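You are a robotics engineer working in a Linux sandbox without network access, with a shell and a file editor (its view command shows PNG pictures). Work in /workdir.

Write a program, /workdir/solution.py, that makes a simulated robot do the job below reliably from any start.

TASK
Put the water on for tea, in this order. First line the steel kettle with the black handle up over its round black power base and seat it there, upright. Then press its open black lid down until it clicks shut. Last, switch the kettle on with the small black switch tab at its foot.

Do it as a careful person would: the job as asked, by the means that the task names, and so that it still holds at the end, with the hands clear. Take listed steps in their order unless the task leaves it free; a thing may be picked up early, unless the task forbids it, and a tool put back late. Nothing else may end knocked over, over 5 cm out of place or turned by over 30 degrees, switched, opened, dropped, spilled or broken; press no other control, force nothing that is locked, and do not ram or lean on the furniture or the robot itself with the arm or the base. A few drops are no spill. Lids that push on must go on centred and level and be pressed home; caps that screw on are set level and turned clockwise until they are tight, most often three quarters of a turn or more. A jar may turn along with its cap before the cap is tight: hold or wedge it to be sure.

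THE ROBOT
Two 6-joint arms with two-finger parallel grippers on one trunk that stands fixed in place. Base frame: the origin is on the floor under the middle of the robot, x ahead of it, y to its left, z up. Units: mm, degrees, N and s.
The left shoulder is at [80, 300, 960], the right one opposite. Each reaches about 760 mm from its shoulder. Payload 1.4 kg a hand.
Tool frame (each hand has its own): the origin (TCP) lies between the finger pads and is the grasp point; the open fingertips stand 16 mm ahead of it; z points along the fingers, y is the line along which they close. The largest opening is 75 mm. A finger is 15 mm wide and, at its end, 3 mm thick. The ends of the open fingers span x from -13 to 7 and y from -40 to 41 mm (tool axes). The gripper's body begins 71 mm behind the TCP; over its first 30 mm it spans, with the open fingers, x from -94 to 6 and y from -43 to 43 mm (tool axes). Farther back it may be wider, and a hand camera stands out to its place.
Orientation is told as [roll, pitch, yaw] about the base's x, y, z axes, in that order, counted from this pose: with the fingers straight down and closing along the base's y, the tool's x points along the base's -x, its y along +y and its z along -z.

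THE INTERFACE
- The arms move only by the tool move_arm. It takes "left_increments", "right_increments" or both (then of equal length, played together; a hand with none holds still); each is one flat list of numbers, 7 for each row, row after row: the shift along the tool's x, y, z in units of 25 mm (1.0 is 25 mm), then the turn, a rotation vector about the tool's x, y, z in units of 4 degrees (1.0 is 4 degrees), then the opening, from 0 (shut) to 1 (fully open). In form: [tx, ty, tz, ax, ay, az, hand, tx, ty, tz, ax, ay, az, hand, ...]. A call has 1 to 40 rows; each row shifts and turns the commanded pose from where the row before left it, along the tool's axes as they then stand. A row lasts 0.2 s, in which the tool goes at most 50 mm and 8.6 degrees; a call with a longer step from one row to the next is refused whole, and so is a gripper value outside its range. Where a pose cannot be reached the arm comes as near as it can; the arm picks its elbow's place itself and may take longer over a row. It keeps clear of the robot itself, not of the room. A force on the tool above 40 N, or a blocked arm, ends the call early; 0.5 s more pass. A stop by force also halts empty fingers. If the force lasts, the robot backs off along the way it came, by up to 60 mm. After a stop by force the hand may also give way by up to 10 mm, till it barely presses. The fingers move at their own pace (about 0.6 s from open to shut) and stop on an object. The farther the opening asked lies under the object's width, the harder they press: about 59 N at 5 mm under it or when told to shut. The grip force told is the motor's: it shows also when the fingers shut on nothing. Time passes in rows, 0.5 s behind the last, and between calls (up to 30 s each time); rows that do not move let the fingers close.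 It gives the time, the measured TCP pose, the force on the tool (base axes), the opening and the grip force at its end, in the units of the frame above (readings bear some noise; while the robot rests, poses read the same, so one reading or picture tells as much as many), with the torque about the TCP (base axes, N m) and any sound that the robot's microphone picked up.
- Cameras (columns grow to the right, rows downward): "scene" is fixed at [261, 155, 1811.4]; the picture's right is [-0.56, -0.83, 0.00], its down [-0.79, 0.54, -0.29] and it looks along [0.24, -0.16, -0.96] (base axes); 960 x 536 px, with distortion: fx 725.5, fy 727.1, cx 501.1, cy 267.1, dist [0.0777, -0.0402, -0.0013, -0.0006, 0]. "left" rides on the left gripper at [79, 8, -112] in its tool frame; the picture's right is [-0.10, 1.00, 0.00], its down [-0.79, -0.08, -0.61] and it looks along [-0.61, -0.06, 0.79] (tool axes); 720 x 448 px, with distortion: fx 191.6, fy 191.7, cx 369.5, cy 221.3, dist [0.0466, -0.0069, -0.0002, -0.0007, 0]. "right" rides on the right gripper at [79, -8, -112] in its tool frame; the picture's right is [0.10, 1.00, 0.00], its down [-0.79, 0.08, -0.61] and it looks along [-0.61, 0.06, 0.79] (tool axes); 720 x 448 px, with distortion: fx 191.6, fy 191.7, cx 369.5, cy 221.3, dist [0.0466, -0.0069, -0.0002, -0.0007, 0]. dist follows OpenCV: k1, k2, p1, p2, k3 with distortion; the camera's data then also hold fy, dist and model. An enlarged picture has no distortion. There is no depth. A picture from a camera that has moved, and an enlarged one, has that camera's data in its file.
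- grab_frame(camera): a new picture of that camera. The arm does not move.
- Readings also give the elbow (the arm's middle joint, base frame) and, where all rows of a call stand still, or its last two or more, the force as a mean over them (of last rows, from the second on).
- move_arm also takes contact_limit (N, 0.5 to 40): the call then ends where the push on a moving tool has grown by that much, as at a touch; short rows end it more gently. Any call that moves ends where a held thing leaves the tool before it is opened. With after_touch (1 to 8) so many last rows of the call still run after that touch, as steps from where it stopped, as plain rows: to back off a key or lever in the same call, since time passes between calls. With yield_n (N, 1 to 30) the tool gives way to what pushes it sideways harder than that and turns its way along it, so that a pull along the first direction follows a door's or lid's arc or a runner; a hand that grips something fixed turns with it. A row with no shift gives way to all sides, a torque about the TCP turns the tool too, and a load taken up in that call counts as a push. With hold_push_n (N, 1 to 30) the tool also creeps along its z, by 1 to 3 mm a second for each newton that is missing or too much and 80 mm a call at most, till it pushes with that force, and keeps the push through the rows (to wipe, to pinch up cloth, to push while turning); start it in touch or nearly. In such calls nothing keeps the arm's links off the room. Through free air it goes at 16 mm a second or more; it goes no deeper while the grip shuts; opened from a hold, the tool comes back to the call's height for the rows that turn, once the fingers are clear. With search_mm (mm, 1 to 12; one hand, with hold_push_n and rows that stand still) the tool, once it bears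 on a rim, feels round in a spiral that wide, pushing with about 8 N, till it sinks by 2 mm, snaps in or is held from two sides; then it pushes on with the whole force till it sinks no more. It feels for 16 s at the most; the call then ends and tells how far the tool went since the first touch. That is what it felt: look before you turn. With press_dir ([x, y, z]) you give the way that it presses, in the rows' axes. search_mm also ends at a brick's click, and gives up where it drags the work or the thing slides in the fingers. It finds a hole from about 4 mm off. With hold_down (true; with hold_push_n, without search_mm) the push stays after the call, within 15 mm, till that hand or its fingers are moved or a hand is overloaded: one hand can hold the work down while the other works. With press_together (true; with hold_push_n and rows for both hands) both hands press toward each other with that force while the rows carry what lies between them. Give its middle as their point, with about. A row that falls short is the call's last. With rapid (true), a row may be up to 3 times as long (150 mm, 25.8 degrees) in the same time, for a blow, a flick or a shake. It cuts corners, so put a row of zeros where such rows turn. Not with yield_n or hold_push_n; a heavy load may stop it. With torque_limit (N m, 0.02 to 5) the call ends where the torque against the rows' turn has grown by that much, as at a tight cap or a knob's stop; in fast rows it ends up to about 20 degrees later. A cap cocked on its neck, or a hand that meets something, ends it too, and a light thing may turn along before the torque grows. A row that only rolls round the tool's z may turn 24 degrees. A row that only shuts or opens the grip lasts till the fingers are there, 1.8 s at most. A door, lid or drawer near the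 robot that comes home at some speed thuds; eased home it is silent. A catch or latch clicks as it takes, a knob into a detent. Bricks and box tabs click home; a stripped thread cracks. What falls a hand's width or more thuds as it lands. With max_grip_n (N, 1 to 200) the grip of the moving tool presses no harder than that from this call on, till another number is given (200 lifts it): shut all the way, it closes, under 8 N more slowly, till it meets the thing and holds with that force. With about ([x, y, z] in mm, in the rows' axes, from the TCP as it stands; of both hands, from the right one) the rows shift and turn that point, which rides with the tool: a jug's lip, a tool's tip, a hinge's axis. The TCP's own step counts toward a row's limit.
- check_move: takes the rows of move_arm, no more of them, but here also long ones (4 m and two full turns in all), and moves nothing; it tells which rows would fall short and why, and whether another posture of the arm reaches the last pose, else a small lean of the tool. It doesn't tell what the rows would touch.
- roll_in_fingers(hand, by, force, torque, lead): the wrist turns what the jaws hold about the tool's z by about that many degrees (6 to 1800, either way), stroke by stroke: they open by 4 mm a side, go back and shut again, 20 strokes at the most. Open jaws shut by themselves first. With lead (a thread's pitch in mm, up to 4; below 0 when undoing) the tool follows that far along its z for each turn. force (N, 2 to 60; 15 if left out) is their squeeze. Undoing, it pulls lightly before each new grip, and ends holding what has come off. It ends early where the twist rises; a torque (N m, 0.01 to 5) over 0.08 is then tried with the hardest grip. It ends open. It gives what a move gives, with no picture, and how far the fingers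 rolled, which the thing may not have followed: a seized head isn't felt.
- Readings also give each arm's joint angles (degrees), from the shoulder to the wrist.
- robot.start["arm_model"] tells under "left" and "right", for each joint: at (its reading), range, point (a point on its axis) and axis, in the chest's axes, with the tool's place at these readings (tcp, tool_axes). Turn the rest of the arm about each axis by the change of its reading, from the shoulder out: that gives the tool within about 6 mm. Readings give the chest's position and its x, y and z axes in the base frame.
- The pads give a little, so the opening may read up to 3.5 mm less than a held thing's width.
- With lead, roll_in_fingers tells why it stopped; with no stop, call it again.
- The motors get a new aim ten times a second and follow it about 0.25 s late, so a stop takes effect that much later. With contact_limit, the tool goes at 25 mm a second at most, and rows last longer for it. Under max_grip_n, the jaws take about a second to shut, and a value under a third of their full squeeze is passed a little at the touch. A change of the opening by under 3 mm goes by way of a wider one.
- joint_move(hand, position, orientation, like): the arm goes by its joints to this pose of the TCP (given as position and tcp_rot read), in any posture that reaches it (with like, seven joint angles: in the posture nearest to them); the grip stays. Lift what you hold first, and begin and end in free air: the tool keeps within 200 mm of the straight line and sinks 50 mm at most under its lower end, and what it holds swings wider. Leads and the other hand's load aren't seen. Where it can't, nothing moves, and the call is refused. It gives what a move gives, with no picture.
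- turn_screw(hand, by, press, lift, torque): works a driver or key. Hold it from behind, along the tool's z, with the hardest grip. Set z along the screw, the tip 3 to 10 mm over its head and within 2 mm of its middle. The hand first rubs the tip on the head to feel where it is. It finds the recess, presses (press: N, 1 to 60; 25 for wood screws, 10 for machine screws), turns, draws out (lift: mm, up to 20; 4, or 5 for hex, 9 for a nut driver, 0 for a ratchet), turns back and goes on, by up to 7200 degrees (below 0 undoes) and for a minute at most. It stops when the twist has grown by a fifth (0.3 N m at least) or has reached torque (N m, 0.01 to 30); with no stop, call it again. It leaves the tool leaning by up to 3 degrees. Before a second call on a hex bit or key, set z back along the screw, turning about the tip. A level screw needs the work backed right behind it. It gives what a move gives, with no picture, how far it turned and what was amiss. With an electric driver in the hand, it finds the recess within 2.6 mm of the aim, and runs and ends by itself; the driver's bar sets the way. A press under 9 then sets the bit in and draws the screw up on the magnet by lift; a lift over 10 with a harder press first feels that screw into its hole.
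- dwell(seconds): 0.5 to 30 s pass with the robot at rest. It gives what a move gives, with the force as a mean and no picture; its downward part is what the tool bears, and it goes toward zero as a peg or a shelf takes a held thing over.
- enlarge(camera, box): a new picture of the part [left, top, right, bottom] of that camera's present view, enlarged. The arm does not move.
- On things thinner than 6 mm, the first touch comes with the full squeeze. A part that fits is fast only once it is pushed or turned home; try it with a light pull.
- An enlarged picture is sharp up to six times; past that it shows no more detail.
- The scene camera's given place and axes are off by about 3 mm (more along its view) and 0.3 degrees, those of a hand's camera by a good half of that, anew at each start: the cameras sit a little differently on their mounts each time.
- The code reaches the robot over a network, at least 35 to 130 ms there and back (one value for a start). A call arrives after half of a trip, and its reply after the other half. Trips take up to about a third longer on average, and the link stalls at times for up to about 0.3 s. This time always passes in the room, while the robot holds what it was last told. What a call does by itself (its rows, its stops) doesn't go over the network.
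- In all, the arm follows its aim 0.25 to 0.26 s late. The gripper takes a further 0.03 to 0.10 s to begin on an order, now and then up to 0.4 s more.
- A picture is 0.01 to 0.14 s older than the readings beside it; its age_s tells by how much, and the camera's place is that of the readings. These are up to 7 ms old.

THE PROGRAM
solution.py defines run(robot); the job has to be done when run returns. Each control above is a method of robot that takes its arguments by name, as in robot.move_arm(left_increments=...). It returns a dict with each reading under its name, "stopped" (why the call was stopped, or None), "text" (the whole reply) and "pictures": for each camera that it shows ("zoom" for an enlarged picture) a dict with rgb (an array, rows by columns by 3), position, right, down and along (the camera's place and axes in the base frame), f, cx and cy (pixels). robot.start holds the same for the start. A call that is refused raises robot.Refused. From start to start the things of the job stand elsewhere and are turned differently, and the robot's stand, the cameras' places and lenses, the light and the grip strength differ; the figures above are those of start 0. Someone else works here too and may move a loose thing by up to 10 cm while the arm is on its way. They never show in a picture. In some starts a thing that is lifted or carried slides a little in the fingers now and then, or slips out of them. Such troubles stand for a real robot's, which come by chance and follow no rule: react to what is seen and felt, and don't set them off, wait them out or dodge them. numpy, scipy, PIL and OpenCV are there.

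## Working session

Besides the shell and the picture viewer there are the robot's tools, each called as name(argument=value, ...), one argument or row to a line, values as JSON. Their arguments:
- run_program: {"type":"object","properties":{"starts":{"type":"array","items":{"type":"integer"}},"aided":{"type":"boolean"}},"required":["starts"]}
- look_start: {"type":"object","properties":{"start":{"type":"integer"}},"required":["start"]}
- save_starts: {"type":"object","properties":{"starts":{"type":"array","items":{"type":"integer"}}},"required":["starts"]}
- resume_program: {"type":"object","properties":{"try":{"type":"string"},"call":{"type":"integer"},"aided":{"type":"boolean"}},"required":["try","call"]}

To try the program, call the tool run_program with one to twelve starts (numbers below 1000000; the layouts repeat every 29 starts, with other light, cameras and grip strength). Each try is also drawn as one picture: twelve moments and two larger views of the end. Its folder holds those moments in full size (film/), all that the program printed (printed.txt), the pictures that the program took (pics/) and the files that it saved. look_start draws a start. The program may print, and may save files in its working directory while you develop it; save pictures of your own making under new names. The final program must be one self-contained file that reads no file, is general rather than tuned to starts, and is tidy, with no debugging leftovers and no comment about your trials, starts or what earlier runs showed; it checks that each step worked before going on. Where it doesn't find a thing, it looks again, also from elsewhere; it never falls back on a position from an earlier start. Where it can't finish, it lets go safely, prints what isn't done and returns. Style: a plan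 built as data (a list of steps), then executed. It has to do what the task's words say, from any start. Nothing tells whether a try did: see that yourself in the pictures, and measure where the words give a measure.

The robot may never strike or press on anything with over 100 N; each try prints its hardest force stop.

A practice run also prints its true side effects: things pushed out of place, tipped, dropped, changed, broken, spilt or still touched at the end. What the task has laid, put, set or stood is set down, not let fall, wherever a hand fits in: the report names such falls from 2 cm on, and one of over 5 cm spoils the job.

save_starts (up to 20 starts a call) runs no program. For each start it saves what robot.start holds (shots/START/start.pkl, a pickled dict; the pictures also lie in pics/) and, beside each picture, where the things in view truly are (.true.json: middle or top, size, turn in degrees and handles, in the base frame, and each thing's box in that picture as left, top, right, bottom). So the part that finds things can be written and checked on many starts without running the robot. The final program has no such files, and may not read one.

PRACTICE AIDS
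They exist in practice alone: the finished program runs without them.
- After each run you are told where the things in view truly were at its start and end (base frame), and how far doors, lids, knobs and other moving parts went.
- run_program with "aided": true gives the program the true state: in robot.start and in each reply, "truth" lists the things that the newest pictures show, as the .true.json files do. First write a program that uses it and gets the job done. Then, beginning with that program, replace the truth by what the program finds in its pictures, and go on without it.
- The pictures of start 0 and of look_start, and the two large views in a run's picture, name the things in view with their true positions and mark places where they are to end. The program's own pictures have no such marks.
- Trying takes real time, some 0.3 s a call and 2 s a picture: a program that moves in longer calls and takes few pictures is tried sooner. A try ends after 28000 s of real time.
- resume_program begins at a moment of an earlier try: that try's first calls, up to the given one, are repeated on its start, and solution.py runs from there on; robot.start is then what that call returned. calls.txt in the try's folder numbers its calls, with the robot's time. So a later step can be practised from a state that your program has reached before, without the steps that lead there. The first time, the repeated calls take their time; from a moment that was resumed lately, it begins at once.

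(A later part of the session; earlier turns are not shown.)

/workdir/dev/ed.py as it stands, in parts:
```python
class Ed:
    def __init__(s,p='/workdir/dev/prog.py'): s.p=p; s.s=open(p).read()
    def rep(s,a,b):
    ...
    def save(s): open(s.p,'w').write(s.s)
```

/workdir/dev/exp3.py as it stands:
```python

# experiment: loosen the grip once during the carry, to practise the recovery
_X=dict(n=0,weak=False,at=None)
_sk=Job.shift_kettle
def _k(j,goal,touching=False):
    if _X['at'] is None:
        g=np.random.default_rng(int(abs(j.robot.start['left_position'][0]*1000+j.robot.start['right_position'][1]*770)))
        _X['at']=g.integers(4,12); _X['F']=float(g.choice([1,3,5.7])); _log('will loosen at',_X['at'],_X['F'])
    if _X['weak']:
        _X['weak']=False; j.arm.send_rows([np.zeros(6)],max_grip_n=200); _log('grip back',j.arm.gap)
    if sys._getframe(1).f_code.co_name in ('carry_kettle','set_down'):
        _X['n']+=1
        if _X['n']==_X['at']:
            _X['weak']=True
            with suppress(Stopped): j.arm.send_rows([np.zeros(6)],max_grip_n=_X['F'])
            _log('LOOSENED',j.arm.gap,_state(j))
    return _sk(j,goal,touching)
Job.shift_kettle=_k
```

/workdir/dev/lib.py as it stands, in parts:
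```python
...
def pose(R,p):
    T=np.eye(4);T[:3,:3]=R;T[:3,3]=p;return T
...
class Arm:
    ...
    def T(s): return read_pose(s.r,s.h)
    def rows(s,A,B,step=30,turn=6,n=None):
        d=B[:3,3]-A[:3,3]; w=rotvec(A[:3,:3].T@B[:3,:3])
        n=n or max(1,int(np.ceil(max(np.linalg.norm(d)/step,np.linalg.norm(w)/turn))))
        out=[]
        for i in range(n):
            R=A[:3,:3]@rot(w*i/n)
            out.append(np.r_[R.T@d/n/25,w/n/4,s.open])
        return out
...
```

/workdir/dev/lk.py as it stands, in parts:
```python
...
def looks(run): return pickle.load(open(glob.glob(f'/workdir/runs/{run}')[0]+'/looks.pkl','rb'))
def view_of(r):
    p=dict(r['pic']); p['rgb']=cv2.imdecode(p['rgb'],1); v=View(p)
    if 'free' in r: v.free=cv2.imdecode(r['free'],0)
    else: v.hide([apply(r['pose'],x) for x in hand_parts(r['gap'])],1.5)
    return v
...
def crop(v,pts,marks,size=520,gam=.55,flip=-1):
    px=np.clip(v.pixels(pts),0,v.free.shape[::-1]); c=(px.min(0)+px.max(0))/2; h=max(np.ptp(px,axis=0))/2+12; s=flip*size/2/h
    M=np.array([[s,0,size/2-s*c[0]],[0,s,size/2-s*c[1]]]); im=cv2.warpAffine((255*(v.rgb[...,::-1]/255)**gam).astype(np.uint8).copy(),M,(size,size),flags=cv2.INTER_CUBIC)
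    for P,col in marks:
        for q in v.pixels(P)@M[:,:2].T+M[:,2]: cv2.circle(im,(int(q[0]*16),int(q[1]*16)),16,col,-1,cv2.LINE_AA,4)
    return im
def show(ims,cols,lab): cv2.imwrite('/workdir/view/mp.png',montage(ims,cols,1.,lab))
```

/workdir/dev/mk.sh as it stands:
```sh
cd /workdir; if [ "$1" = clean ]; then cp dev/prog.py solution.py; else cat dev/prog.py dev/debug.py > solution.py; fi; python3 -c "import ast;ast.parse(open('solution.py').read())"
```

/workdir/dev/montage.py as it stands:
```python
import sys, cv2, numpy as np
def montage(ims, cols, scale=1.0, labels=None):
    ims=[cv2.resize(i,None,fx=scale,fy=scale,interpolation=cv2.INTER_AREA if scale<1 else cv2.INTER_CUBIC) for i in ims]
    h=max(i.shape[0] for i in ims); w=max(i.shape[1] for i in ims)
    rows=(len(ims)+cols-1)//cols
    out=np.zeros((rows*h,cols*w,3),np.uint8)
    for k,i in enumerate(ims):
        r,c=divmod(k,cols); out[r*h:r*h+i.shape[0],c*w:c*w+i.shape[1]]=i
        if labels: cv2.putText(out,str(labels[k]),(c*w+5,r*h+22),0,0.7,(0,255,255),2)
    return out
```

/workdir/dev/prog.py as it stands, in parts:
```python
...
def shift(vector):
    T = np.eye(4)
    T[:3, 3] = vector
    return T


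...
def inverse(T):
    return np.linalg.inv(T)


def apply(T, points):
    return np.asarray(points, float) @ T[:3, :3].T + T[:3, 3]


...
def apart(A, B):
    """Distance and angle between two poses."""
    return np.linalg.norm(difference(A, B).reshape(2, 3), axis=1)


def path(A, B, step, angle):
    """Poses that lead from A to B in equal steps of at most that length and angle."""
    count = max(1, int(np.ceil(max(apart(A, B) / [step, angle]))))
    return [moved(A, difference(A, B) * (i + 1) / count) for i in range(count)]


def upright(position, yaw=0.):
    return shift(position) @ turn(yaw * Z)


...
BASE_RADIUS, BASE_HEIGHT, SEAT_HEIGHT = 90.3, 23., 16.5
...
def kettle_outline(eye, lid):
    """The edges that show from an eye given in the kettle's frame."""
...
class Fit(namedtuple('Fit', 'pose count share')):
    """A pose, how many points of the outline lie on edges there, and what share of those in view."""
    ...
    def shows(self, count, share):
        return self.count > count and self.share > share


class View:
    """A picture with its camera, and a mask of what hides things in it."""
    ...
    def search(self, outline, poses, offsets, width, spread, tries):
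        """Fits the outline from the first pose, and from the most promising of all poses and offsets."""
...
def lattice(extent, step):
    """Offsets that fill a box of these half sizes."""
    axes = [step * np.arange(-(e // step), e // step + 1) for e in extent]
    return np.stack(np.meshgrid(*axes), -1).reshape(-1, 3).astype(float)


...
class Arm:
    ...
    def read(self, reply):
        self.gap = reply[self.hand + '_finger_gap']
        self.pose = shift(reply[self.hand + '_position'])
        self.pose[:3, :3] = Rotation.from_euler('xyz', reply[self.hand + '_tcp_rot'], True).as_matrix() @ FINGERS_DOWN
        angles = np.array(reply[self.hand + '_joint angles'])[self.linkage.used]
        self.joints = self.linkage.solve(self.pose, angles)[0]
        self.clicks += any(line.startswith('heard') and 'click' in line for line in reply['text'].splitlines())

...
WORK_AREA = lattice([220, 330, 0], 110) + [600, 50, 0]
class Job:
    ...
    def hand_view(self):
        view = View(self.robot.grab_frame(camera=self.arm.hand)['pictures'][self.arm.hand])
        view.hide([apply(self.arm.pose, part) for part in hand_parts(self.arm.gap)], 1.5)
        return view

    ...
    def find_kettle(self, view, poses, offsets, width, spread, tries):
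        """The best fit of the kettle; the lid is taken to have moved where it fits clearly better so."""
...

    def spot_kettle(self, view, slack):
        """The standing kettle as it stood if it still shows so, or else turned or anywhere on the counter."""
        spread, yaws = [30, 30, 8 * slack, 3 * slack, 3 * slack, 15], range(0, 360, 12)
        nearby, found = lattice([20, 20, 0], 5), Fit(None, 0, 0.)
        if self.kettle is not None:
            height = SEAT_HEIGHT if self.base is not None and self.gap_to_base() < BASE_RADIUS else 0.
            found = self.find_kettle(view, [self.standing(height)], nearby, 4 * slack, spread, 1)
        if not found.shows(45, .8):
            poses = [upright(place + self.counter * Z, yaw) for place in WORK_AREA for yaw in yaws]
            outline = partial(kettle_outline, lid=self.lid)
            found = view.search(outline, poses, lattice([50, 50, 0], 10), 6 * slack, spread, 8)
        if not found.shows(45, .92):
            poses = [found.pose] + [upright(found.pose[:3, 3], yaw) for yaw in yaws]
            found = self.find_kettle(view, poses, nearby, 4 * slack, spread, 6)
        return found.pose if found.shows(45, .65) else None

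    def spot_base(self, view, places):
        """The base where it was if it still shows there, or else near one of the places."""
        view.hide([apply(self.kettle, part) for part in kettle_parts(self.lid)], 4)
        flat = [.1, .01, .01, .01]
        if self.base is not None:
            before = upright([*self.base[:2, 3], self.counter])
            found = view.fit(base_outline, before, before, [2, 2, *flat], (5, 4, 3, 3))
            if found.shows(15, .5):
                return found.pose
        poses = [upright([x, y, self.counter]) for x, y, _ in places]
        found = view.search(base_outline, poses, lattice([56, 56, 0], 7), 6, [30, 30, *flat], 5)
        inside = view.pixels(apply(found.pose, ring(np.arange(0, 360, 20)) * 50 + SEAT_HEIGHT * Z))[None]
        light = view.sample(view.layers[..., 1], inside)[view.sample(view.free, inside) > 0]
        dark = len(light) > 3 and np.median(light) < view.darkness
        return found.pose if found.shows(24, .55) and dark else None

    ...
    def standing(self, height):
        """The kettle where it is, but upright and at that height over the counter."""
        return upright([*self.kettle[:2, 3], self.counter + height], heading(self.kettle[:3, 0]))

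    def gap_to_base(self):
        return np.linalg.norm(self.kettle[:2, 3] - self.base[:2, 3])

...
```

```bash
cd /workdir; python3 - <<'E'
import sys; sys.path.insert(0,'dev'); from ed import Ed
e=Ed()
s=open('dev/prog.py').read()
a=s.index("    def spot_kettle("); b=s.index("    def spot_base(")
e.rep(s[a:b],'''    def spot_kettle(self, view, slack):
        """The standing kettle as it stood if it still shows so, or else turned or anywhere on the counter."""
        spread, yaws = [30, 30, 8 * slack, 3 * slack, 3 * slack, 15], range(0, 360, 12)
        nearby, found = lattice([20, 20, 0], 5), Fit(None, 0, 0.)
        if self.kettle is not None:
            height = SEAT_HEIGHT if self.base is not None and self.gap_to_base() < BASE_RADIUS else 0.
            found = self.find_kettle(view, [self.standing(height)], nearby, 4 * slack, spread, 1)
            if found.shows(45, .92):
                return found.pose
        if not found.shows(45, .8):
            poses = [upright(place + self.counter * Z, yaw) for place in WORK_AREA for yaw in yaws]
            outline = partial(kettle_outline, lid=self.lid)
            found = view.search(outline, poses, lattice([50, 50, 0], 10), 6 * slack, spread, 8)
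        poses = [found.pose] + [upright(found.pose[:3, 3], yaw) for yaw in yaws]
        found = self.find_kettle(view, poses, nearby, 4 * slack, spread, 6)
        return found.pose if found.shows(45, .65) else None

''')
e.rep('''        view = View(self.robot.grab_frame(camera=self.arm.hand)['pictures'][self.arm.hand])
''','''        reply = self.robot.grab_frame(camera=self.arm.hand)
        self.arm.read(reply)
        view = View(reply['pictures'][self.arm.hand])
''')
e.save()
E
export OMP_NUM_THREADS=1 OPENBLAS_NUM_THREADS=1; timeout 570 python3 dev/t38.py '05[25]_*' over close | cut -c1-170
```

```text
/052_start70 123.9 look_close K55/0.76 K56/0.78 K60/0.76 differs [12.1 -0.   1.4 -1.3 -5.9  2.6] tilt 0
055_start100 123.8 look_over K104/0.97 err [ 6.9 11.  -6.3  0.4 -1.9  0.7] tilt 2
055_start100 127.7 look_over K106/0.97 err [ 4.9 11.5 -6.2  0.4 -1.3  0.6] tilt 2
055_start100 129.3 look_over K102/0.94 err [ 5.9 11.4 -6.4  0.2 -1.6  0.5] tilt 1
055_start100 131.0 look_over K106/0.95 err [ 4.7 11.3 -5.6  0.4 -1.3  0.6] tilt 1
055_start101 73.8 look_over K84/0.95 err [ -0.8  -0.2 -12.6  -0.1  -0.7  -0.2] tilt 2
055_start101 79.1 look_over K89/0.91 err [ -0.2  -0.5 -12.2  -0.4  -0.8   0.7] tilt 2
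055_start102 103.0 look_close K14/0.18 K21/0.46 K16/0.33 lost tilt 38
055_start102 103.0 look_close K13/0.16 K25/0.57 K17/0.35 lost tilt 38
055_start102 127.3 look_close K43/0.77 K43/0.77 K45/0.88 differs [-8.3 -4.4 11.  -2.6 -1.  -3.2] tilt 42
055_start103 1.2 look_over K189/0.96 err [-11.7  -5.4   3.3  -0.4   0.1  -0.2] tilt 0
055_start103 45.8 look_over K120/0.92 err [-11.8  -5.    4.3  -0.3   0.3  -0.4] tilt 2
055_start103 48.0 look_over K133/0.90 err [-11.6  -4.3   5.1  -0.1   0.2  -0.1] tilt 1
055_start103 50.1 look_over K124/0.89 err [-11.8  -4.7   3.9  -0.2   0.3  -0.4] tilt 0
055_start103 52.1 look_over K119/0.93 err [-10.6  -4.1   5.2  -0.2  -0.3   0.1] tilt 1
055_start103 54.8 look_over K119/0.95 err [-11.4  -4.1   4.2   0.    0.2  -0. ] tilt 0
055_start103 56.9 look_over K109/0.96 err [-10.7  -5.1   4.4  -0.3  -0.1  -0. ] tilt 0
055_start103 60.9 look_close K13/0.14 K11/0.25 K15/0.19 lost tilt 11
055_start103 60.9 look_close K4/0.11 K5/0.19 K8/0.17 lost tilt 0
055_start103 60.9 look_over K18/0.23 K41/0.45 err [ 80.3  40.  124.6  -1.5 -12.5 -19.3] tilt 0
055_start103 60.9 look_close K5/0.13 K7/0.23 K11/0.22 lost tilt 0
055_start103 60.9 look_over K19/0.24 K40/0.43 err [ 80.3  40.  124.6  -1.5 -12.5 -19.3] tilt 0
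055_start103 140.5 look_over K123/0.91 err [-11.3  -5.7   4.5  -0.5   0.3  -0.8] tilt 2
055_start103 143.0 look_over K134/0.91 err [-11.3  -4.9   4.4  -0.3   0.1  -0.3] tilt 1
055_start103 145.4 look_over K123/0.92 err [-10.8  -4.7   4.9  -0.2  -0.1  -0.1] tilt 1
055_start103 147.7 look_over K121/0.91 err [-11.   -5.1   4.   -0.3   0.1  -0.2] tilt 1
055_start103 150.2 look_over K123/0.93 err [-11.1  -5.1   4.3  -0.3   0.1   0.1] tilt 0
055_start103 152.9 look_over K106/0.96 err [-11.3  -5.3   3.7  -0.1   0.4  -0.6] tilt 0
055_start103 155.0 look_over K100/0.98 err [-10.6  -5.    3.7  -0.2  -0.1   0.1] tilt 0
055_start103 157.6 look_over K96/0.98 err [-11.   -5.7   4.4  -0.4   0.   -0.4] tilt 1
055_start103 160.1 look_over K83/0.99 err [-11.9  -5.3   3.5  -0.3   0.4  -0.3] tilt 1
055_start103 162.2 look_over K90/0.99 err [-11.5  -6.1   3.8  -0.3   0.4  -0.7] tilt 0
055_start103 174.3 look_over K133/0.99 err [-11.   -5.5   4.2  -0.1  -0.   -0.1] tilt 0
055_start106 58.8 look_close K39/0.45 K42/0.42 K48/0.56 lost tilt 30
055_start106 58.8 look_close K39/0.46 K36/0.51 K54/0.59 lost tilt 30
055_start106 81.3 look_close K63/0.91  LID 82.0->0.0 true 81 tilt 27
/055_start97 60.9 look_close K33/0.57 K32/0.56 K36/0.57 lost tilt 33
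/055_start97 60.9 look_over K14/0.10 K110/0.92 err [ -6.8   6.  -10.4  -0.3   0.9  -0.1] tilt 33
/055_start97 60.9 look_over K43/0.37 K125/0.88 err [-6.2  6.4 -8.3  0.   0.8  0.2] tilt 33
/055_start97 85.2 look_over K130/0.90 err [-6.6  6.6 -8.8  0.2  0.9  0.3] tilt 33
/055_start97 99.1 look_over K121/0.89 err [-7.4  6.1 -7.9 -0.   1.1 -0. ] tilt 33
/055_start98 71.6 look_close K19/0.20 K36/0.38 K40/0.44 lost tilt 3
/055_start98 71.6 look_over K34/0.62 K93/0.99 err [11.1  2.4 -5.9 -0.2 -1.8  0.6] tilt 2
/055_start98 71.6 look_over K36/0.52 K93/0.98 err [11.3  2.3 -6.5 -0.2 -1.7  0.6] tilt 2
/055_start98 84.9 look_over K95/0.99 err [13.   1.9 -9.3 -0.3 -1.7  0.6] tilt 1
/055_start98 86.8 look_over K96/0.98 err [13.   2.2 -9.4 -0.2 -1.8  0.7] tilt 1
/055_start98 88.4 look_over K102/0.97 err [12.3  2.6 -7.7 -0.2 -1.9  1.4] tilt 2
/055_start98 150.1 look_over K108/0.97 err [10.7  2.3 -6.8 -0.1 -1.4  0.6] tilt 1
/055_start99 72.1 look_close K19/0.25 K49/0.50 K28/0.44 lost tilt 21
/055_start99 72.1 look_close K7/0.21 K8/0.33 K7/0.21 lost LID 82.0->82.0 true -0 tilt 0
/055_start99 72.1 look_over K16/0.14 K59/0.63 err [ 45.6  48.3  61.7   1.9  -6.1 -13.2] LID 82.0->82.0 true -0 tilt 0
/055_start99 72.1 look_close K8/0.20 K8/0.36 K9/0.22 lost LID 82.0->82.0 true -0 tilt 0
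/055_start99 72.1 look_over K16/0.14 K64/0.67 err [ 45.6  48.3  61.7   1.9  -6.1 -13.2] LID 82.0->82.0 true -0 tilt 0
/055_start99 282.2 look_close K38/0.35 K46/0.37 K41/0.39 lost LID 82.0->82.0 true -0 tilt 0
1141 looks
```

```bash
cd /workdir; cp solution.py /tmp/sol_keep.py; cat > solution.py <<'E'
def run(robot):
    r = robot.grab_frame(camera='left'); print(sorted(r)); print(r['text'][:600])
    r = robot.enlarge(camera='scene', box=[100,100,400,300]); print(sorted(r))
E
```

```text
(no output)
```

run_program(
  starts=[0],
  aided=true,
)

```text
start 0: the program ran to its end; ended at 0 s after 2 calls; force stops 0; side effects: none; picture: runs/056_start0/film.png
truly, at the start (base frame, mm): kettle middle [522.0, -43.0, 858.0], turned -135.0 degrees; kettle base top [627.0, 175.0, 777.0], turned -145.0 degrees; kettle lid middle [507.0, -58.0, 1016.0], turned to 81.8 degrees (shut 0.0, open 82.0); kettle switch middle [436.0, 9.0, 782.0], turned to 0.0 degrees (shut 0.0, open 14.0); kettle base middle [627.0, 175.0, 771.0], turned -55.0 degrees; gym card middle [639.0, -173.0, 761.0], turned -130.0 degrees; library card middle [692.0, -226.0, 761.0], turned -135.0 degrees; old drive middle [764.0, -283.0, 765.0], turned -50.0 degrees; card shredder power button middle [787.0, -146.0, 930.0], slid to -0.0 (shut 0.0, open 2.0)
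truly, at the end (base frame, mm): kettle middle [522.0, -43.0, 858.0], turned -135.0 degrees; kettle base top [627.0, 175.0, 777.0], turned -145.0 degrees; kettle lid middle [507.0, -58.0, 1016.0], turned to 81.8 degrees (shut 0.0, open 82.0); kettle switch middle [436.0, 9.0, 782.0], turned to 0.0 degrees (shut 0.0, open 14.0); kettle base middle [627.0, 175.0, 771.0], turned -55.0 degrees; gym card middle [639.0, -173.0, 761.0], turned -130.0 degrees; library card middle [692.0, -226.0, 761.0], turned -135.0 degrees; old drive middle [764.0, -283.0, 765.0], turned -50.0 degrees; card shredder power button middle [787.0, -146.0, 930.0], slid to -0.0 (shut 0.0, open 2.0)
truly, parts that move: kettle lid turns from 0 (shut) to 82 (open) degrees: 81.8 at the start, 81.8 to 81.8 on the way, 81.8 at the end; kettle switch turns from 0 (shut) to 14 (open) degrees: 0 at the start, 0 to 0 on the way, 0 at the end; card shredder power button slides from 0 (shut) to 2 (open) mm: -0 at the start, -0 to -0 on the way, -0 at the end
['pictures', 'stopped', 'taken', 'text', 'truth']
taken
['2.71 times; it has an f, cx and cy of its own', 'pictures', 'stopped', 'text', 'truth']
```

```bash
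cd /workdir; python3 - <<'E'
import sys; sys.path.insert(0,'dev'); from ed import Ed
e=Ed()
e.rep('''        reply = self.robot.grab_frame(camera=self.arm.hand)
        self.arm.read(reply)
        view = View(reply['pictures'][self.arm.hand])
''','''        view = View(self.robot.grab_frame(camera=self.arm.hand)['pictures'][self.arm.hand])
''')
e.save()
E
sh dev/mk.sh
cat > dev/t39.py <<'E'
import sys,time; sys.path.insert(0,'/workdir/dev')
from lk import *
def cam(r):
    v=view_of(r); T=shift(v.eye); T[:3,:3]=v.axes; return T
ims=[];lab=[]
for d in sorted(glob.glob('/workdir/runs/05[345]_*')):
    L=[r for r in pickle.load(open(d+'/looks.pkl','rb')) if r['kind']=='hand_view']
    M=inverse(L[0]['pose'])@cam(L[0]); D=[(r['t'],apart(r['pose'],cam(r)@inverse(M))) for r in L]
    print(d[-12:],'median',np.median([x[1] for x in D],0).round(2),[(t,tuple(x.round().astype(int).tolist())) for t,x in D if x[0]>2])
for d,t in (('055_start102',103),('055_start106',58.8),('055_start97',60.9),('055_start98',71.6),('054_start98',63),('054_start99',60.5)):
    r=min([r for r in looks(d) if r['kind']=='hand_view'][::-1],key=lambda r:abs(r['t']-t)); v=view_of(r); P=r['state']['near']
    v.rgb=v.rgb*(.6+.4*v.free[...,None]); rows=kettle_outline(apply(inverse(P),v.eye),82)
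    ims.append(crop(v,np.array([v.eye+v.axes@[-1.2,-1,1.]*100,v.eye+v.axes@[1.2,1,1.]*100]),[(apply(P,rows[:,:3]),(0,255,0))],size=480,flip=1)); lab.append(d)
show(ims,3,lab)
E
python3 dev/t39.py
```

```text
/053_start70 median [0.6 0.1] [(87.2, (2, 0)), (90.1, (2, 0)), (210.5, (2, 0)), (213.8, (3, 0)), (215.4, (2, 0)), (219.2, (2, 0))]
/053_start73 median [3.  0.1] [(85.2, (3, 0)), (87.5, (3, 0)), (89.3, (4, 0)), (91.8, (3, 0)), (93.9, (3, 0)), (97.2, (3, 0)), (97.2, (2, 0)), (97.2, (2, 0)), (116.5, (3, 0)), (130.6, (3, 0)), (133.6, (3, 0)), (135.3, (3, 0)), (137.2, (3, 0)), (139.4, (3, 0)), (142.4, (4, 0)), (144.1, (3, 0)), (145.8, (3, 0)), (147.7, (2, 0)), (149.5, (3, 0)), (151.2, (3, 0)), (152.6, (3, 0)), (154.1, (3, 0)), (155.7, (3, 0)), (157.5, (3, 0)), (159.1, (3, 0)), (160.7, (4, 0)), (168.1, (3, 0)), (171.2, (3, 0)), (177.7, (3, 0)), (181.5, (4, 0)), (184.4, (3, 0)), (197.1, (3, 0)), (211.0, (2, 0))]
/053_start75 median [0.5 0.1] [(47.6, (2, 0))]
/053_start91 median [0.7 0.1] [(124.5, (2, 0)), (127.8, (2, 0)), (130.6, (2, 0)), (132.2, (2, 0))]
/053_start92 median [0.4 0.1] []
/053_start93 median [0.6 0.1] [(98.3, (3, 0))]
/053_start94 median [0.6 0.1] [(121.8, (4, 0))]
/053_start95 median [0.7 0.1] [(73.1, (2, 0)), (103.3, (2, 0)), (138.2, (2, 0))]
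054_start100 median [0.4 0.1] [(99.3, (3, 0)), (102.4, (3, 0)), (127.1, (2, 0)), (130.1, (3, 0)), (231.4, (2, 0)), (234.9, (2, 0)), (237.2, (2, 0)), (240.8, (2, 0))]
054_start101 median [0.4 0.1] [(64.2, (8, 1)), (64.2, (10, 2)), (137.2, (2, 0)), (146.9, (2, 0))]
054_start102 median [2.2 0.2] [(71.0, (2, 0)), (74.2, (2, 0)), (77.5, (2, 0)), (80.8, (2, 0)), (82.9, (2, 0)), (86.0, (3, 0)), (87.8, (2, 0)), (89.6, (2, 0)), (91.1, (2, 0)), (93.0, (2, 0)), (97.4, (2, 0)), (97.4, (2, 1)), (188.6, (2, 0)), (190.8, (2, 0)), (192.4, (2, 0)), (194.3, (3, 0)), (195.5, (2, 0)), (197.9, (2, 0)), (201.1, (2, 0)), (202.7, (2, 0)), (204.6, (2, 0)), (206.1, (2, 0)), (207.9, (2, 0)), (209.9, (2, 0)), (212.1, (2, 0)), (214.0, (3, 0)), (216.0, (2, 0)), (217.5, (3, 0)), (219.2, (2, 0)), (227.3, (2, 0)), (230.2, (2, 0)), (237.2, (2, 0)), (240.0, (3, 0)), (241.8, (2, 0)), (254.2, (2, 0))]
054_start103 median [0.6 0.1] [(58.7, (2, 0)), (58.7, (3, 0)), (99.8, (2, 0)), (148.2, (3, 0))]
054_start104 median [0.6 0.1] [(119.7, (2, 0)), (124.1, (3, 0)), (231.9, (3, 0)), (234.6, (2, 0)), (237.7, (3, 0))]
054_start105 median [1.4 0.1] [(53.2, (2, 0)), (90.7, (2, 0)), (187.2, (2, 0)), (188.5, (2, 0)), (190.0, (2, 0)), (191.1, (2, 0)), (194.9, (2, 0))]
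/054_start96 median [0.6 0.1] [(205.3, (2, 0)), (205.3, (4, 1)), (205.3, (4, 1)), (328.5, (2, 0))]
/054_start97 median [0.7 0.1] [(52.9, (5, 1)), (52.9, (5, 1)), (102.2, (2, 0)), (106.2, (2, 0)), (228.2, (2, 0)), (230.0, (2, 0)), (234.1, (3, 0))]
/054_start98 median [0.5 0.1] [(169.1, (2, 0)), (171.6, (3, 0)), (174.6, (2, 0)), (178.2, (2, 0))]
/054_start99 median [0.6 0.1] [(60.3, (2, 0))]
055_start100 median [0.5 0.1] [(61.1, (2, 0)), (61.1, (5, 1)), (61.1, (5, 1)), (172.7, (2, 0)), (176.2, (2, 0)), (178.9, (3, 0)), (183.2, (2, 0))]
055_start101 median [0.4 0.1] [(77.5, (4, 0)), (187.8, (2, 0))]
055_start102 median [2.2 0.2] [(77.5, (2, 0)), (80.7, (3, 0)), (83.2, (3, 0)), (85.9, (2, 0)), (88.1, (2, 0)), (91.4, (3, 0)), (93.1, (3, 0)), (95.2, (2, 0)), (97.0, (2, 0)), (98.8, (2, 0)), (103.0, (2, 0)), (103.0, (2, 0)), (103.0, (3, 0)), (117.7, (2, 0)), (117.7, (2, 0)), (132.2, (2, 0)), (134.2, (2, 0)), (136.6, (2, 0)), (169.2, (2, 0)), (175.3, (2, 0)), (177.5, (2, 0)), (178.6, (2, 0)), (181.0, (2, 0)), (184.1, (4, 0)), (186.2, (2, 0)), (188.5, (2, 0)), (190.2, (2, 0)), (192.0, (2, 0)), (194.0, (2, 0)), (195.8, (2, 0)), (197.6, (2, 0)), (199.7, (2, 0)), (201.8, (2, 0)), (203.8, (2, 0)), (205.8, (2, 0)), (213.6, (2, 0)), (216.5, (2, 0)), (223.4, (2, 0)), (226.9, (2, 0)), (228.9, (2, 0)), (241.3, (2, 0))]
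055_start103 median [0.7 0.1] [(60.9, (10, 2)), (60.9, (77, 13)), (60.9, (78, 13)), (213.5, (2, 0))]
055_start106 median [0.6 0.1] [(221.5, (2, 0)), (225.4, (2, 0)), (228.3, (2, 0))]
/055_start97 median [0.5 0.1] [(60.9, (7, 2)), (60.9, (8, 2)), (211.0, (2, 0)), (219.5, (2, 0)), (223.5, (2, 0))]
/055_start98 median [0.5 0.1] [(66.3, (5, 1)), (66.3, (6, 1)), (188.1, (2, 0)), (190.8, (3, 0)), (193.0, (3, 0)), (196.9, (2, 0))]
/055_start99 median [0.6 0.1] [(72.1, (109, 19)), (72.1, (110, 19)), (282.2, (3, 0)), (309.9, (2, 0)), (337.5, (2, 0)), (365.3, (2, 0)), (391.4, (2, 0))]
```

View /workdir/view/mp.png

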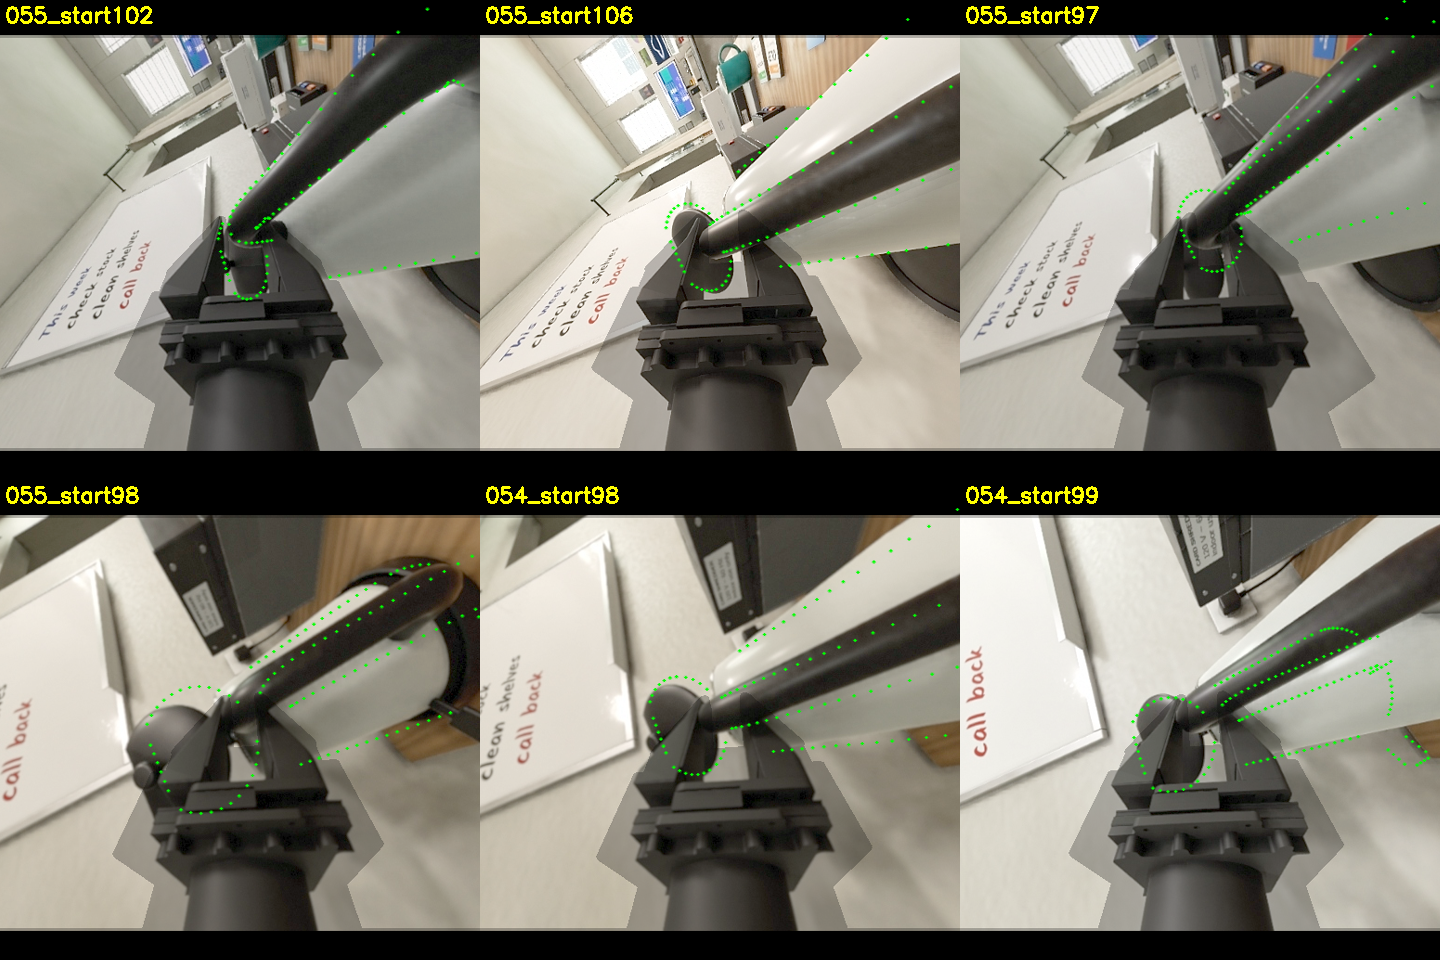

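```bash
cd /workdir; cat > dev/t40.py <<'E'
import sys,time; sys.path.insert(0,'/workdir/dev')
from lk import *
for d in ('053_start73','054_start102','053_start94','053_start70','054_start104'):
    L=[r for r in looks(d) if r['kind']=='hand_view']
    R=np.array([r['pose'][:3,:3] for r in L]); dp=np.array([np.array(r['pic']['position'])-r['pose'][:3,3] for r in L])
    loc=np.einsum('nji,nj->ni',R,dp)
    A=np.concatenate([R,np.broadcast_to(np.eye(3),R.shape)],2).reshape(-1,6); x=np.linalg.lstsq(A,dp.ravel(),rcond=None)[0]
    res=(A@x-dp.ravel()).reshape(-1,3)
    print(d,'mount',x[:3],'offset',x[3:],'res',res.std(0),'| tool-only res',loc.std(0),loc.mean(0))
    if d=='053_start73':
        for r,l in list(zip(L,loc))[::3]: print('   ',r['t'],l,r['pose'][:3,3],r['pic'].get('age_s'))
E
python3 dev/t40.py
```

```text
053_start73 mount [  79.     7.8 -112.3] offset [0.1 0.6 1.5] res [0.2 0.2 0.2] | tool-only res [0.5 1.2 0.4] [  78.4    7.4 -112.9]
    41.7 [  79.2    9.7 -112.5] [378.   72.1 953. ] 0.046
    50.4 [  79.4    9.4 -112.4] [465.2  68.1 953.3] 0.036
    56.9 [  78.9   10.1 -112.4] [467.9  66.9 980. ] 0.039
    62.5 [  79.3    9.7 -112.1] [442.2  35.6 968.9] 0.022
    87.5 [  78.3    6.3 -113. ] [420.  100.5 961.8] 0.054
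    93.9 [  78.5    6.6 -113.1] [439.3  46.2 954.3] 0.033
    97.2 [  78.6    6.5 -113.1] [446.9  46.  998.2] 0.025
    133.6 [  78.3    6.5 -112.9] [375.1 108.7 963. ] 0.031
    139.4 [  78.4    6.6 -113.1] [399.5  57.3 954.4] 0.044
    145.8 [  77.9    6.4 -112.7] [434.1  74.5 996.5] 0.047
    151.2 [  78.     6.6 -112.8] [497.1 124.8 995.6] 0.024
    155.7 [  78.     6.6 -112.5] [ 570.7  167.5 1005.9] 0.052
    160.7 [  78.2    6.2 -112.4] [598.3 182.6 991.2] 0.03
    177.7 [  78.3    6.4 -113. ] [ 530.5  136.  1101.7] 0.037
    197.1 [  78.4    6.3 -113. ] [ 574.3  166.1 1105.6] 0.035
    211.0 [  78.1    8.1 -113.7] [559.  284.2 857.1] 0.039
    216.0 [  78.1    8.4 -113.5] [567.1 282.3 838.1] 0.043
054_start102 mount [  79.2    7.8 -112.3] offset [-0.1 -0.6  1.3] res [0.2 0.4 0.2] | tool-only res [0.7 0.9 0.4] [  79.1    7.  -112.5]
053_start94 mount [  78.7    7.8 -112.2] offset [ 0.3 -0.   1.2] res [0.4 0.3 0.7] | tool-only res [0.5 0.9 0.4] [  78.2    7.  -112.5]
053_start70 mount [  78.9    7.6 -112.3] offset [0.5 0.2 1.5] res [0.3 0.3 0.3] | tool-only res [0.5 0.7 0.5] [  78.4    6.4 -112.1]
054_start104 mount [  78.9    7.7 -112.2] offset [ 0.2 -0.4  1.4] res [0.2 0.3 0.2] | tool-only res [0.6 0.5 0.4] [  78.8    6.5 -112.3]
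```

```bash
cd /workdir; cp dev/prog.py dev/prog_v7.py; cat dev/prog.py dev/debug.py dev/exp3.py > solution.py
```

```text
(no output)
```

run_program(
  starts=[99,116,117,118,119,120,121],
  aided=true,
)

```text
start 99: the program ran to its end; ended at 245 s after 200 calls; force stops 0; side effects: none; picture: runs/057_start99/film.png
truly, at the start (base frame, mm): kettle middle [507.0, 47.0, 858.0], turned -147.0 degrees; kettle base top [726.0, 223.0, 777.0], turned 121.0 degrees; kettle lid middle [489.0, 34.0, 1016.0], turned to 81.8 degrees (shut 0.0, open 82.0); kettle switch middle [434.0, 114.0, 782.0], turned to 0.0 degrees (shut 0.0, open 14.0); gym card middle [669.0, -132.0, 761.0], turned -130.0 degrees; kettle base middle [726.0, 223.0, 771.0], turned -149.0 degrees; library card middle [722.0, -185.0, 761.0], turned -135.0 degrees
truly, at the end (base frame, mm): kettle middle [703.0, 201.0, 874.0], turned -141.0 degrees; kettle lid middle [725.0, 218.0, 975.0], turned to -0.0 degrees (shut 0.0, open 82.0); kettle switch middle [625.0, 260.0, 789.0], turned to 14.0 degrees (shut 0.0, open 14.0); kettle base middle [728.0, 222.0, 771.0], turned -147.0 degrees; card shredder middle [834.0, -14.0, 860.0], turned -45.0 degrees
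truly, parts that move: kettle lid turns from 0 (shut) to 82 (open) degrees: 81.8 at the start, -0 to 81.9 on the way, -0 at the end; kettle switch turns from 0 (shut) to 14 (open) degrees: 0 at the start, 0 to 14 on the way, 14 at the end; card shredder power button slides from 0 (shut) to 2 (open) mm: -0 at the start, -0 to -0 on the way, -0 at the end
While trying to seat the kettle on its base: the hand does not see the kettle where it was.
The kettle is on its base, shut and switched on.

start 116: the program ran to its end; ended at 168 s after 200 calls; force stops 0; side effects: none; picture: runs/057_start116/film.png
truly, at the start (base frame, mm): kettle middle [522.0, -43.0, 858.0], turned -135.0 degrees; kettle base top [627.0, 175.0, 777.0], turned -145.0 degrees; kettle lid middle [507.0, -58.0, 1016.0], turned to 81.8 degrees (shut 0.0, open 82.0); kettle switch middle [436.0, 9.0, 782.0], turned to 0.0 degrees (shut 0.0, open 14.0); kettle base middle [627.0, 175.0, 771.0], turned -55.0 degrees; gym card middle [639.0, -173.0, 761.0], turned -130.0 degrees; library card middle [692.0, -226.0, 761.0], turned -135.0 degrees; old drive middle [764.0, -283.0, 765.0], turned -50.0 degrees; card shredder power button middle [787.0, -146.0, 930.0], slid to -0.0 (shut 0.0, open 2.0)
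truly, at the end (base frame, mm): kettle middle [602.0, 156.0, 874.0], turned -147.0 degrees; kettle lid middle [626.0, 171.0, 975.0], turned to -0.0 degrees (shut 0.0, open 82.0); kettle switch middle [530.0, 223.0, 789.0], turned to 14.0 degrees (shut 0.0, open 14.0); kettle base middle [627.0, 174.0, 771.0], turned -55.0 degrees; gym card middle [639.0, -173.0, 761.0], turned -130.0 degrees; library card middle [692.0, -226.0, 761.0], turned -135.0 degrees
truly, parts that move: kettle lid turns from 0 (shut) to 82 (open) degrees: 81.8 at the start, -0 to 82 on the way, -0 at the end; kettle switch turns from 0 (shut) to 14 (open) degrees: 0 at the start, 0 to 14 on the way, 14 at the end; card shredder power button slides from 0 (shut) to 2 (open) mm: -0 at the start, -0 to -0 on the way, -0 at the end; drive dock erase button slides from 0 (shut) to 2 (open) mm: -0 at the start, -0 to -0 on the way, -0 at the end
While trying to seat the kettle on its base: stopped in row 1 (left hand): the arm was blocked; the commanded pose is now the measured one.
The kettle is on its base, shut and switched on.

start 117: the program ran to its end; ended at 396 s after 339 calls; force stops 0; side effects: none; picture: runs/057_start117/film.png
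truly, at the start (base frame, mm): kettle middle [494.0, -86.0, 858.0], turned -135.0 degrees; kettle base top [718.0, 118.0, 777.0], turned 172.0 degrees; kettle lid middle [479.0, -102.0, 1016.0], turned to 81.8 degrees (shut 0.0, open 82.0); kettle switch middle [409.0, -35.0, 782.0], turned to 0.0 degrees (shut 0.0, open 14.0); gym card middle [612.0, -216.0, 761.0], turned -130.0 degrees; library card middle [665.0, -269.0, 761.0], turned -135.0 degrees; kettle base middle [718.0, 118.0, 771.0], turned -98.0 degrees; card shredder power button middle [822.0, -252.0, 930.0], slid to -0.0 (shut 0.0, open 2.0)
truly, at the end (base frame, mm): kettle middle [691.0, 101.0, 874.0], turned -149.0 degrees; kettle lid middle [715.0, 115.0, 975.0], turned to -0.0 degrees (shut 0.0, open 82.0); kettle switch middle [622.0, 171.0, 789.0], turned to 14.0 degrees (shut 0.0, open 14.0); kettle base middle [718.0, 118.0, 771.0], turned -98.0 degrees; gym card middle [612.0, -216.0, 761.0], turned -130.0 degrees; library card middle [665.0, -269.0, 761.0], turned -135.0 degrees
truly, parts that move: kettle lid turns from 0 (shut) to 82 (open) degrees: 81.8 at the start, -0 to 81.9 on the way, -0 at the end; kettle switch turns from 0 (shut) to 14 (open) degrees: 0 at the start, 0 to 14 on the way, 14 at the end; card shredder power button slides from 0 (shut) to 2 (open) mm: -0 at the start, -0 to -0 on the way, -0 at the end
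While trying to seat the kettle on its base: stopped (left hand): the held thing left the tool; the commanded pose is now the measured one.
While trying to seat the kettle on its base: stopped in row 4 (left hand): the held thing left the tool; the commanded pose is now the measured one.
While trying to seat the kettle on its base: stopped in row 1 (left hand): the arm was blocked; the commanded pose is now the measured one.
While trying to seat the kettle on its base: the hand does not see the kettle where it was.
While trying to seat the kettle on its base: the kettle has slid in the fingers.
The kettle is on its base, shut and switched on.

start 118: the program ran to its end; ended at 1217 s after 381 calls; force stops 0; side effects: kettle tipped; picture: runs/057_start118/film.png
truly, at the start (base frame, mm): kettle middle [516.0, -70.0, 858.0], turned -176.0 degrees; kettle base top [709.0, 127.0, 777.0], turned -25.0 degrees; kettle lid middle [494.0, -72.0, 1016.0], turned to 81.8 degrees (shut 0.0, open 82.0); kettle switch middle [485.0, 25.0, 782.0], turned to 0.0 degrees (shut 0.0, open 14.0); gym card middle [676.0, -208.0, 761.0], turned -130.0 degrees; library card middle [729.0, -261.0, 761.0], turned -135.0 degrees; kettle base middle [709.0, 127.0, 771.0], turned 65.0 degrees; old drive middle [799.0, -389.0, 765.0], turned -50.0 degrees; card shredder power button middle [822.0, -252.0, 930.0], slid to -0.0 (shut 0.0, open 2.0)
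truly, at the end (base frame, mm): kettle middle [576.0, -4.0, 862.0], turned -142.0 degrees; kettle base top [711.0, 126.0, 777.0], turned -22.0 degrees; kettle lid middle [541.0, -29.0, 957.0], turned to -0.0 degrees (shut 0.0, open 82.0); kettle switch middle [543.0, 91.0, 787.0], turned to -0.0 degrees (shut 0.0, open 14.0); gym card middle [676.0, -208.0, 761.0], turned -130.0 degrees; library card middle [729.0, -261.0, 761.0], turned -135.0 degrees
truly, parts that move: kettle lid turns from 0 (shut) to 82 (open) degrees: 81.8 at the start, -0 to 82 on the way, -0 at the end; kettle switch turns from 0 (shut) to 14 (open) degrees: 0 at the start, 0 to 0 on the way, -0 at the end; card shredder power button slides from 0 (shut) to 2 (open) mm: -0 at the start, -0 to -0 on the way, -0 at the end
While trying to seat the kettle on its base: the kettle has slid in the fingers.
While trying to seat the kettle on its base: the base was not found.
While trying to seat the kettle on its base: the base was not found.
While trying to seat the kettle on its base: the base was not found.
While trying to seat the kettle on its base: the base was not found.
While trying to seat the kettle on its base: the base was not found.
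While trying to seat the kettle on its base: the base was not found.
While trying to seat the kettle on its base: the base was not found.
While trying to seat the kettle on its base: the base was not found.
While trying to seat the kettle on its base: the base was not found.
Not done: seat the kettle on its base; press the lid shut; switch the kettle on.

start 119: the program ran to its end; ended at 139 s after 52 calls; force stops 0; side effects: none; picture: runs/057_start119/film.png
truly, at the start (base frame, mm): kettle middle [550.0, 77.0, 858.0], turned -149.0 degrees; kettle base top [733.0, 267.0, 777.0], turned -125.0 degrees; kettle lid middle [532.0, 66.0, 1016.0], turned to 81.8 degrees (shut 0.0, open 82.0); kettle switch middle [480.0, 148.0, 782.0], turned to 0.0 degrees (shut 0.0, open 14.0); gym card middle [665.0, -127.0, 761.0], turned -130.0 degrees; kettle base middle [733.0, 267.0, 771.0], turned -35.0 degrees; library card middle [718.0, -180.0, 761.0], turned -135.0 degrees; old drive middle [799.0, -247.0, 765.0], turned -50.0 degrees
truly, at the end (base frame, mm): kettle middle [550.0, 77.0, 858.0], turned -149.0 degrees; kettle base top [733.0, 267.0, 777.0], turned -125.0 degrees; kettle lid middle [532.0, 66.0, 1016.0], turned to 81.8 degrees (shut 0.0, open 82.0); kettle switch middle [480.0, 148.0, 782.0], turned to 0.0 degrees (shut 0.0, open 14.0); kettle base middle [733.0, 267.0, 771.0], turned -35.0 degrees
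truly, parts that move: kettle lid turns from 0 (shut) to 82 (open) degrees: 81.8 at the start, 81.8 to 81.8 on the way, 81.8 at the end; kettle switch turns from 0 (shut) to 14 (open) degrees: 0 at the start, 0 to 0 on the way, 0 at the end
While trying to seat the kettle on its base: the kettle is out of reach.
While trying to seat the kettle on its base: the kettle is out of reach.
While trying to seat the kettle on its base: the kettle is out of reach.
While trying to seat the kettle on its base: the kettle is out of reach.
While trying to seat the kettle on its base: the kettle is out of reach.
While trying to seat the kettle on its base: the kettle is out of reach.
While trying to seat the kettle on its base: the kettle is out of reach.
While trying to seat the kettle on its base: the kettle is out of reach.
While trying to seat the kettle on its base: the kettle is out of reach.
While trying to seat the kettle on its base: the kettle is out of reach.
Not done: seat the kettle on its base; press the lid shut; switch the kettle on.

start 120: the program ran to its end; ended at 194 s after 188 calls; force stops 0; side effects: none; picture: runs/057_start120/film.png
truly, at the start (base frame, mm): kettle middle [486.0, -35.0, 858.0], turned -167.0 degrees; kettle base top [706.0, 142.0, 777.0], turned 51.0 degrees; kettle lid middle [465.0, -41.0, 1016.0], turned to 81.8 degrees (shut 0.0, open 82.0); kettle switch middle [440.0, 53.0, 782.0], turned to 0.0 degrees (shut 0.0, open 14.0); gym card middle [651.0, -162.0, 761.0], turned -130.0 degrees; library card middle [704.0, -215.0, 761.0], turned -135.0 degrees; kettle base middle [706.0, 142.0, 771.0], turned 141.0 degrees; old drive middle [764.0, -354.0, 765.0], turned -50.0 degrees; card shredder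 middle [799.0, -120.0, 860.0], turned -45.0 degrees
truly, at the end (base frame, mm): kettle middle [679.0, 125.0, 874.0], turned -148.0 degrees; kettle base top [706.0, 142.0, 777.0], turned 51.0 degrees; kettle lid middle [703.0, 139.0, 975.0], turned to -0.0 degrees (shut 0.0, open 82.0); kettle switch middle [609.0, 193.0, 789.0], turned to 14.0 degrees (shut 0.0, open 14.0); kettle base middle [706.0, 142.0, 771.0], turned 141.0 degrees; gym card middle [651.0, -162.0, 761.0], turned -130.0 degrees; old drive middle [764.0, -354.0, 765.0], turned -50.0 degrees; library card middle [704.0, -215.0, 761.0], turned -135.0 degrees; card shredder middle [799.0, -120.0, 860.0], turned -45.0 degrees
truly, parts that move: kettle lid turns from 0 (shut) to 82 (open) degrees: 81.8 at the start, -0 to 82 on the way, -0 at the end; kettle switch turns from 0 (shut) to 14 (open) degrees: 0 at the start, 0 to 14 on the way, 14 at the end; card shredder power button slides from 0 (shut) to 2 (open) mm: -0 at the start, -0 to -0 on the way, -0 at the end
While trying to seat the kettle on its base: the hand does not see the kettle where it was.
The kettle is on its base, shut and switched on.

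start 121: the program ran to its end; ended at 213 s after 241 calls; force stops 0; side effects: none; picture: runs/057_start121/film.png
truly, at the start (base frame, mm): kettle middle [587.0, 16.0, 858.0], turned -138.0 degrees; kettle base top [720.0, 215.0, 777.0], turned -139.0 degrees; kettle lid middle [571.0, 1.0, 1016.0], turned to 81.8 degrees (shut 0.0, open 82.0); kettle switch middle [504.0, 72.0, 782.0], turned to 0.0 degrees (shut 0.0, open 14.0); kettle base middle [720.0, 215.0, 771.0], turned -49.0 degrees; gym card middle [701.0, -112.0, 761.0], turned -130.0 degrees; library card middle [754.0, -165.0, 761.0], turned -135.0 degrees
truly, at the end (base frame, mm): kettle middle [695.0, 197.0, 874.0], turned -142.0 degrees; kettle lid middle [718.0, 214.0, 975.0], turned to -0.0 degrees (shut 0.0, open 82.0); kettle switch middle [618.0, 257.0, 789.0], turned to 14.0 degrees (shut 0.0, open 14.0); kettle base middle [720.0, 215.0, 771.0], turned -49.0 degrees
truly, parts that move: kettle lid turns from 0 (shut) to 82 (open) degrees: 81.8 at the start, -0 to 82 on the way, -0 at the end; kettle switch turns from 0 (shut) to 14 (open) degrees: 0 at the start, 0 to 14 on the way, 14 at the end; card shredder power button slides from 0 (shut) to 2 (open) mm: -0 at the start, -0 to -0 on the way, -0 at the end
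While trying to seat the kettle on its base: the kettle has slid in the fingers.
The kettle is on its base, shut and switched on.
```

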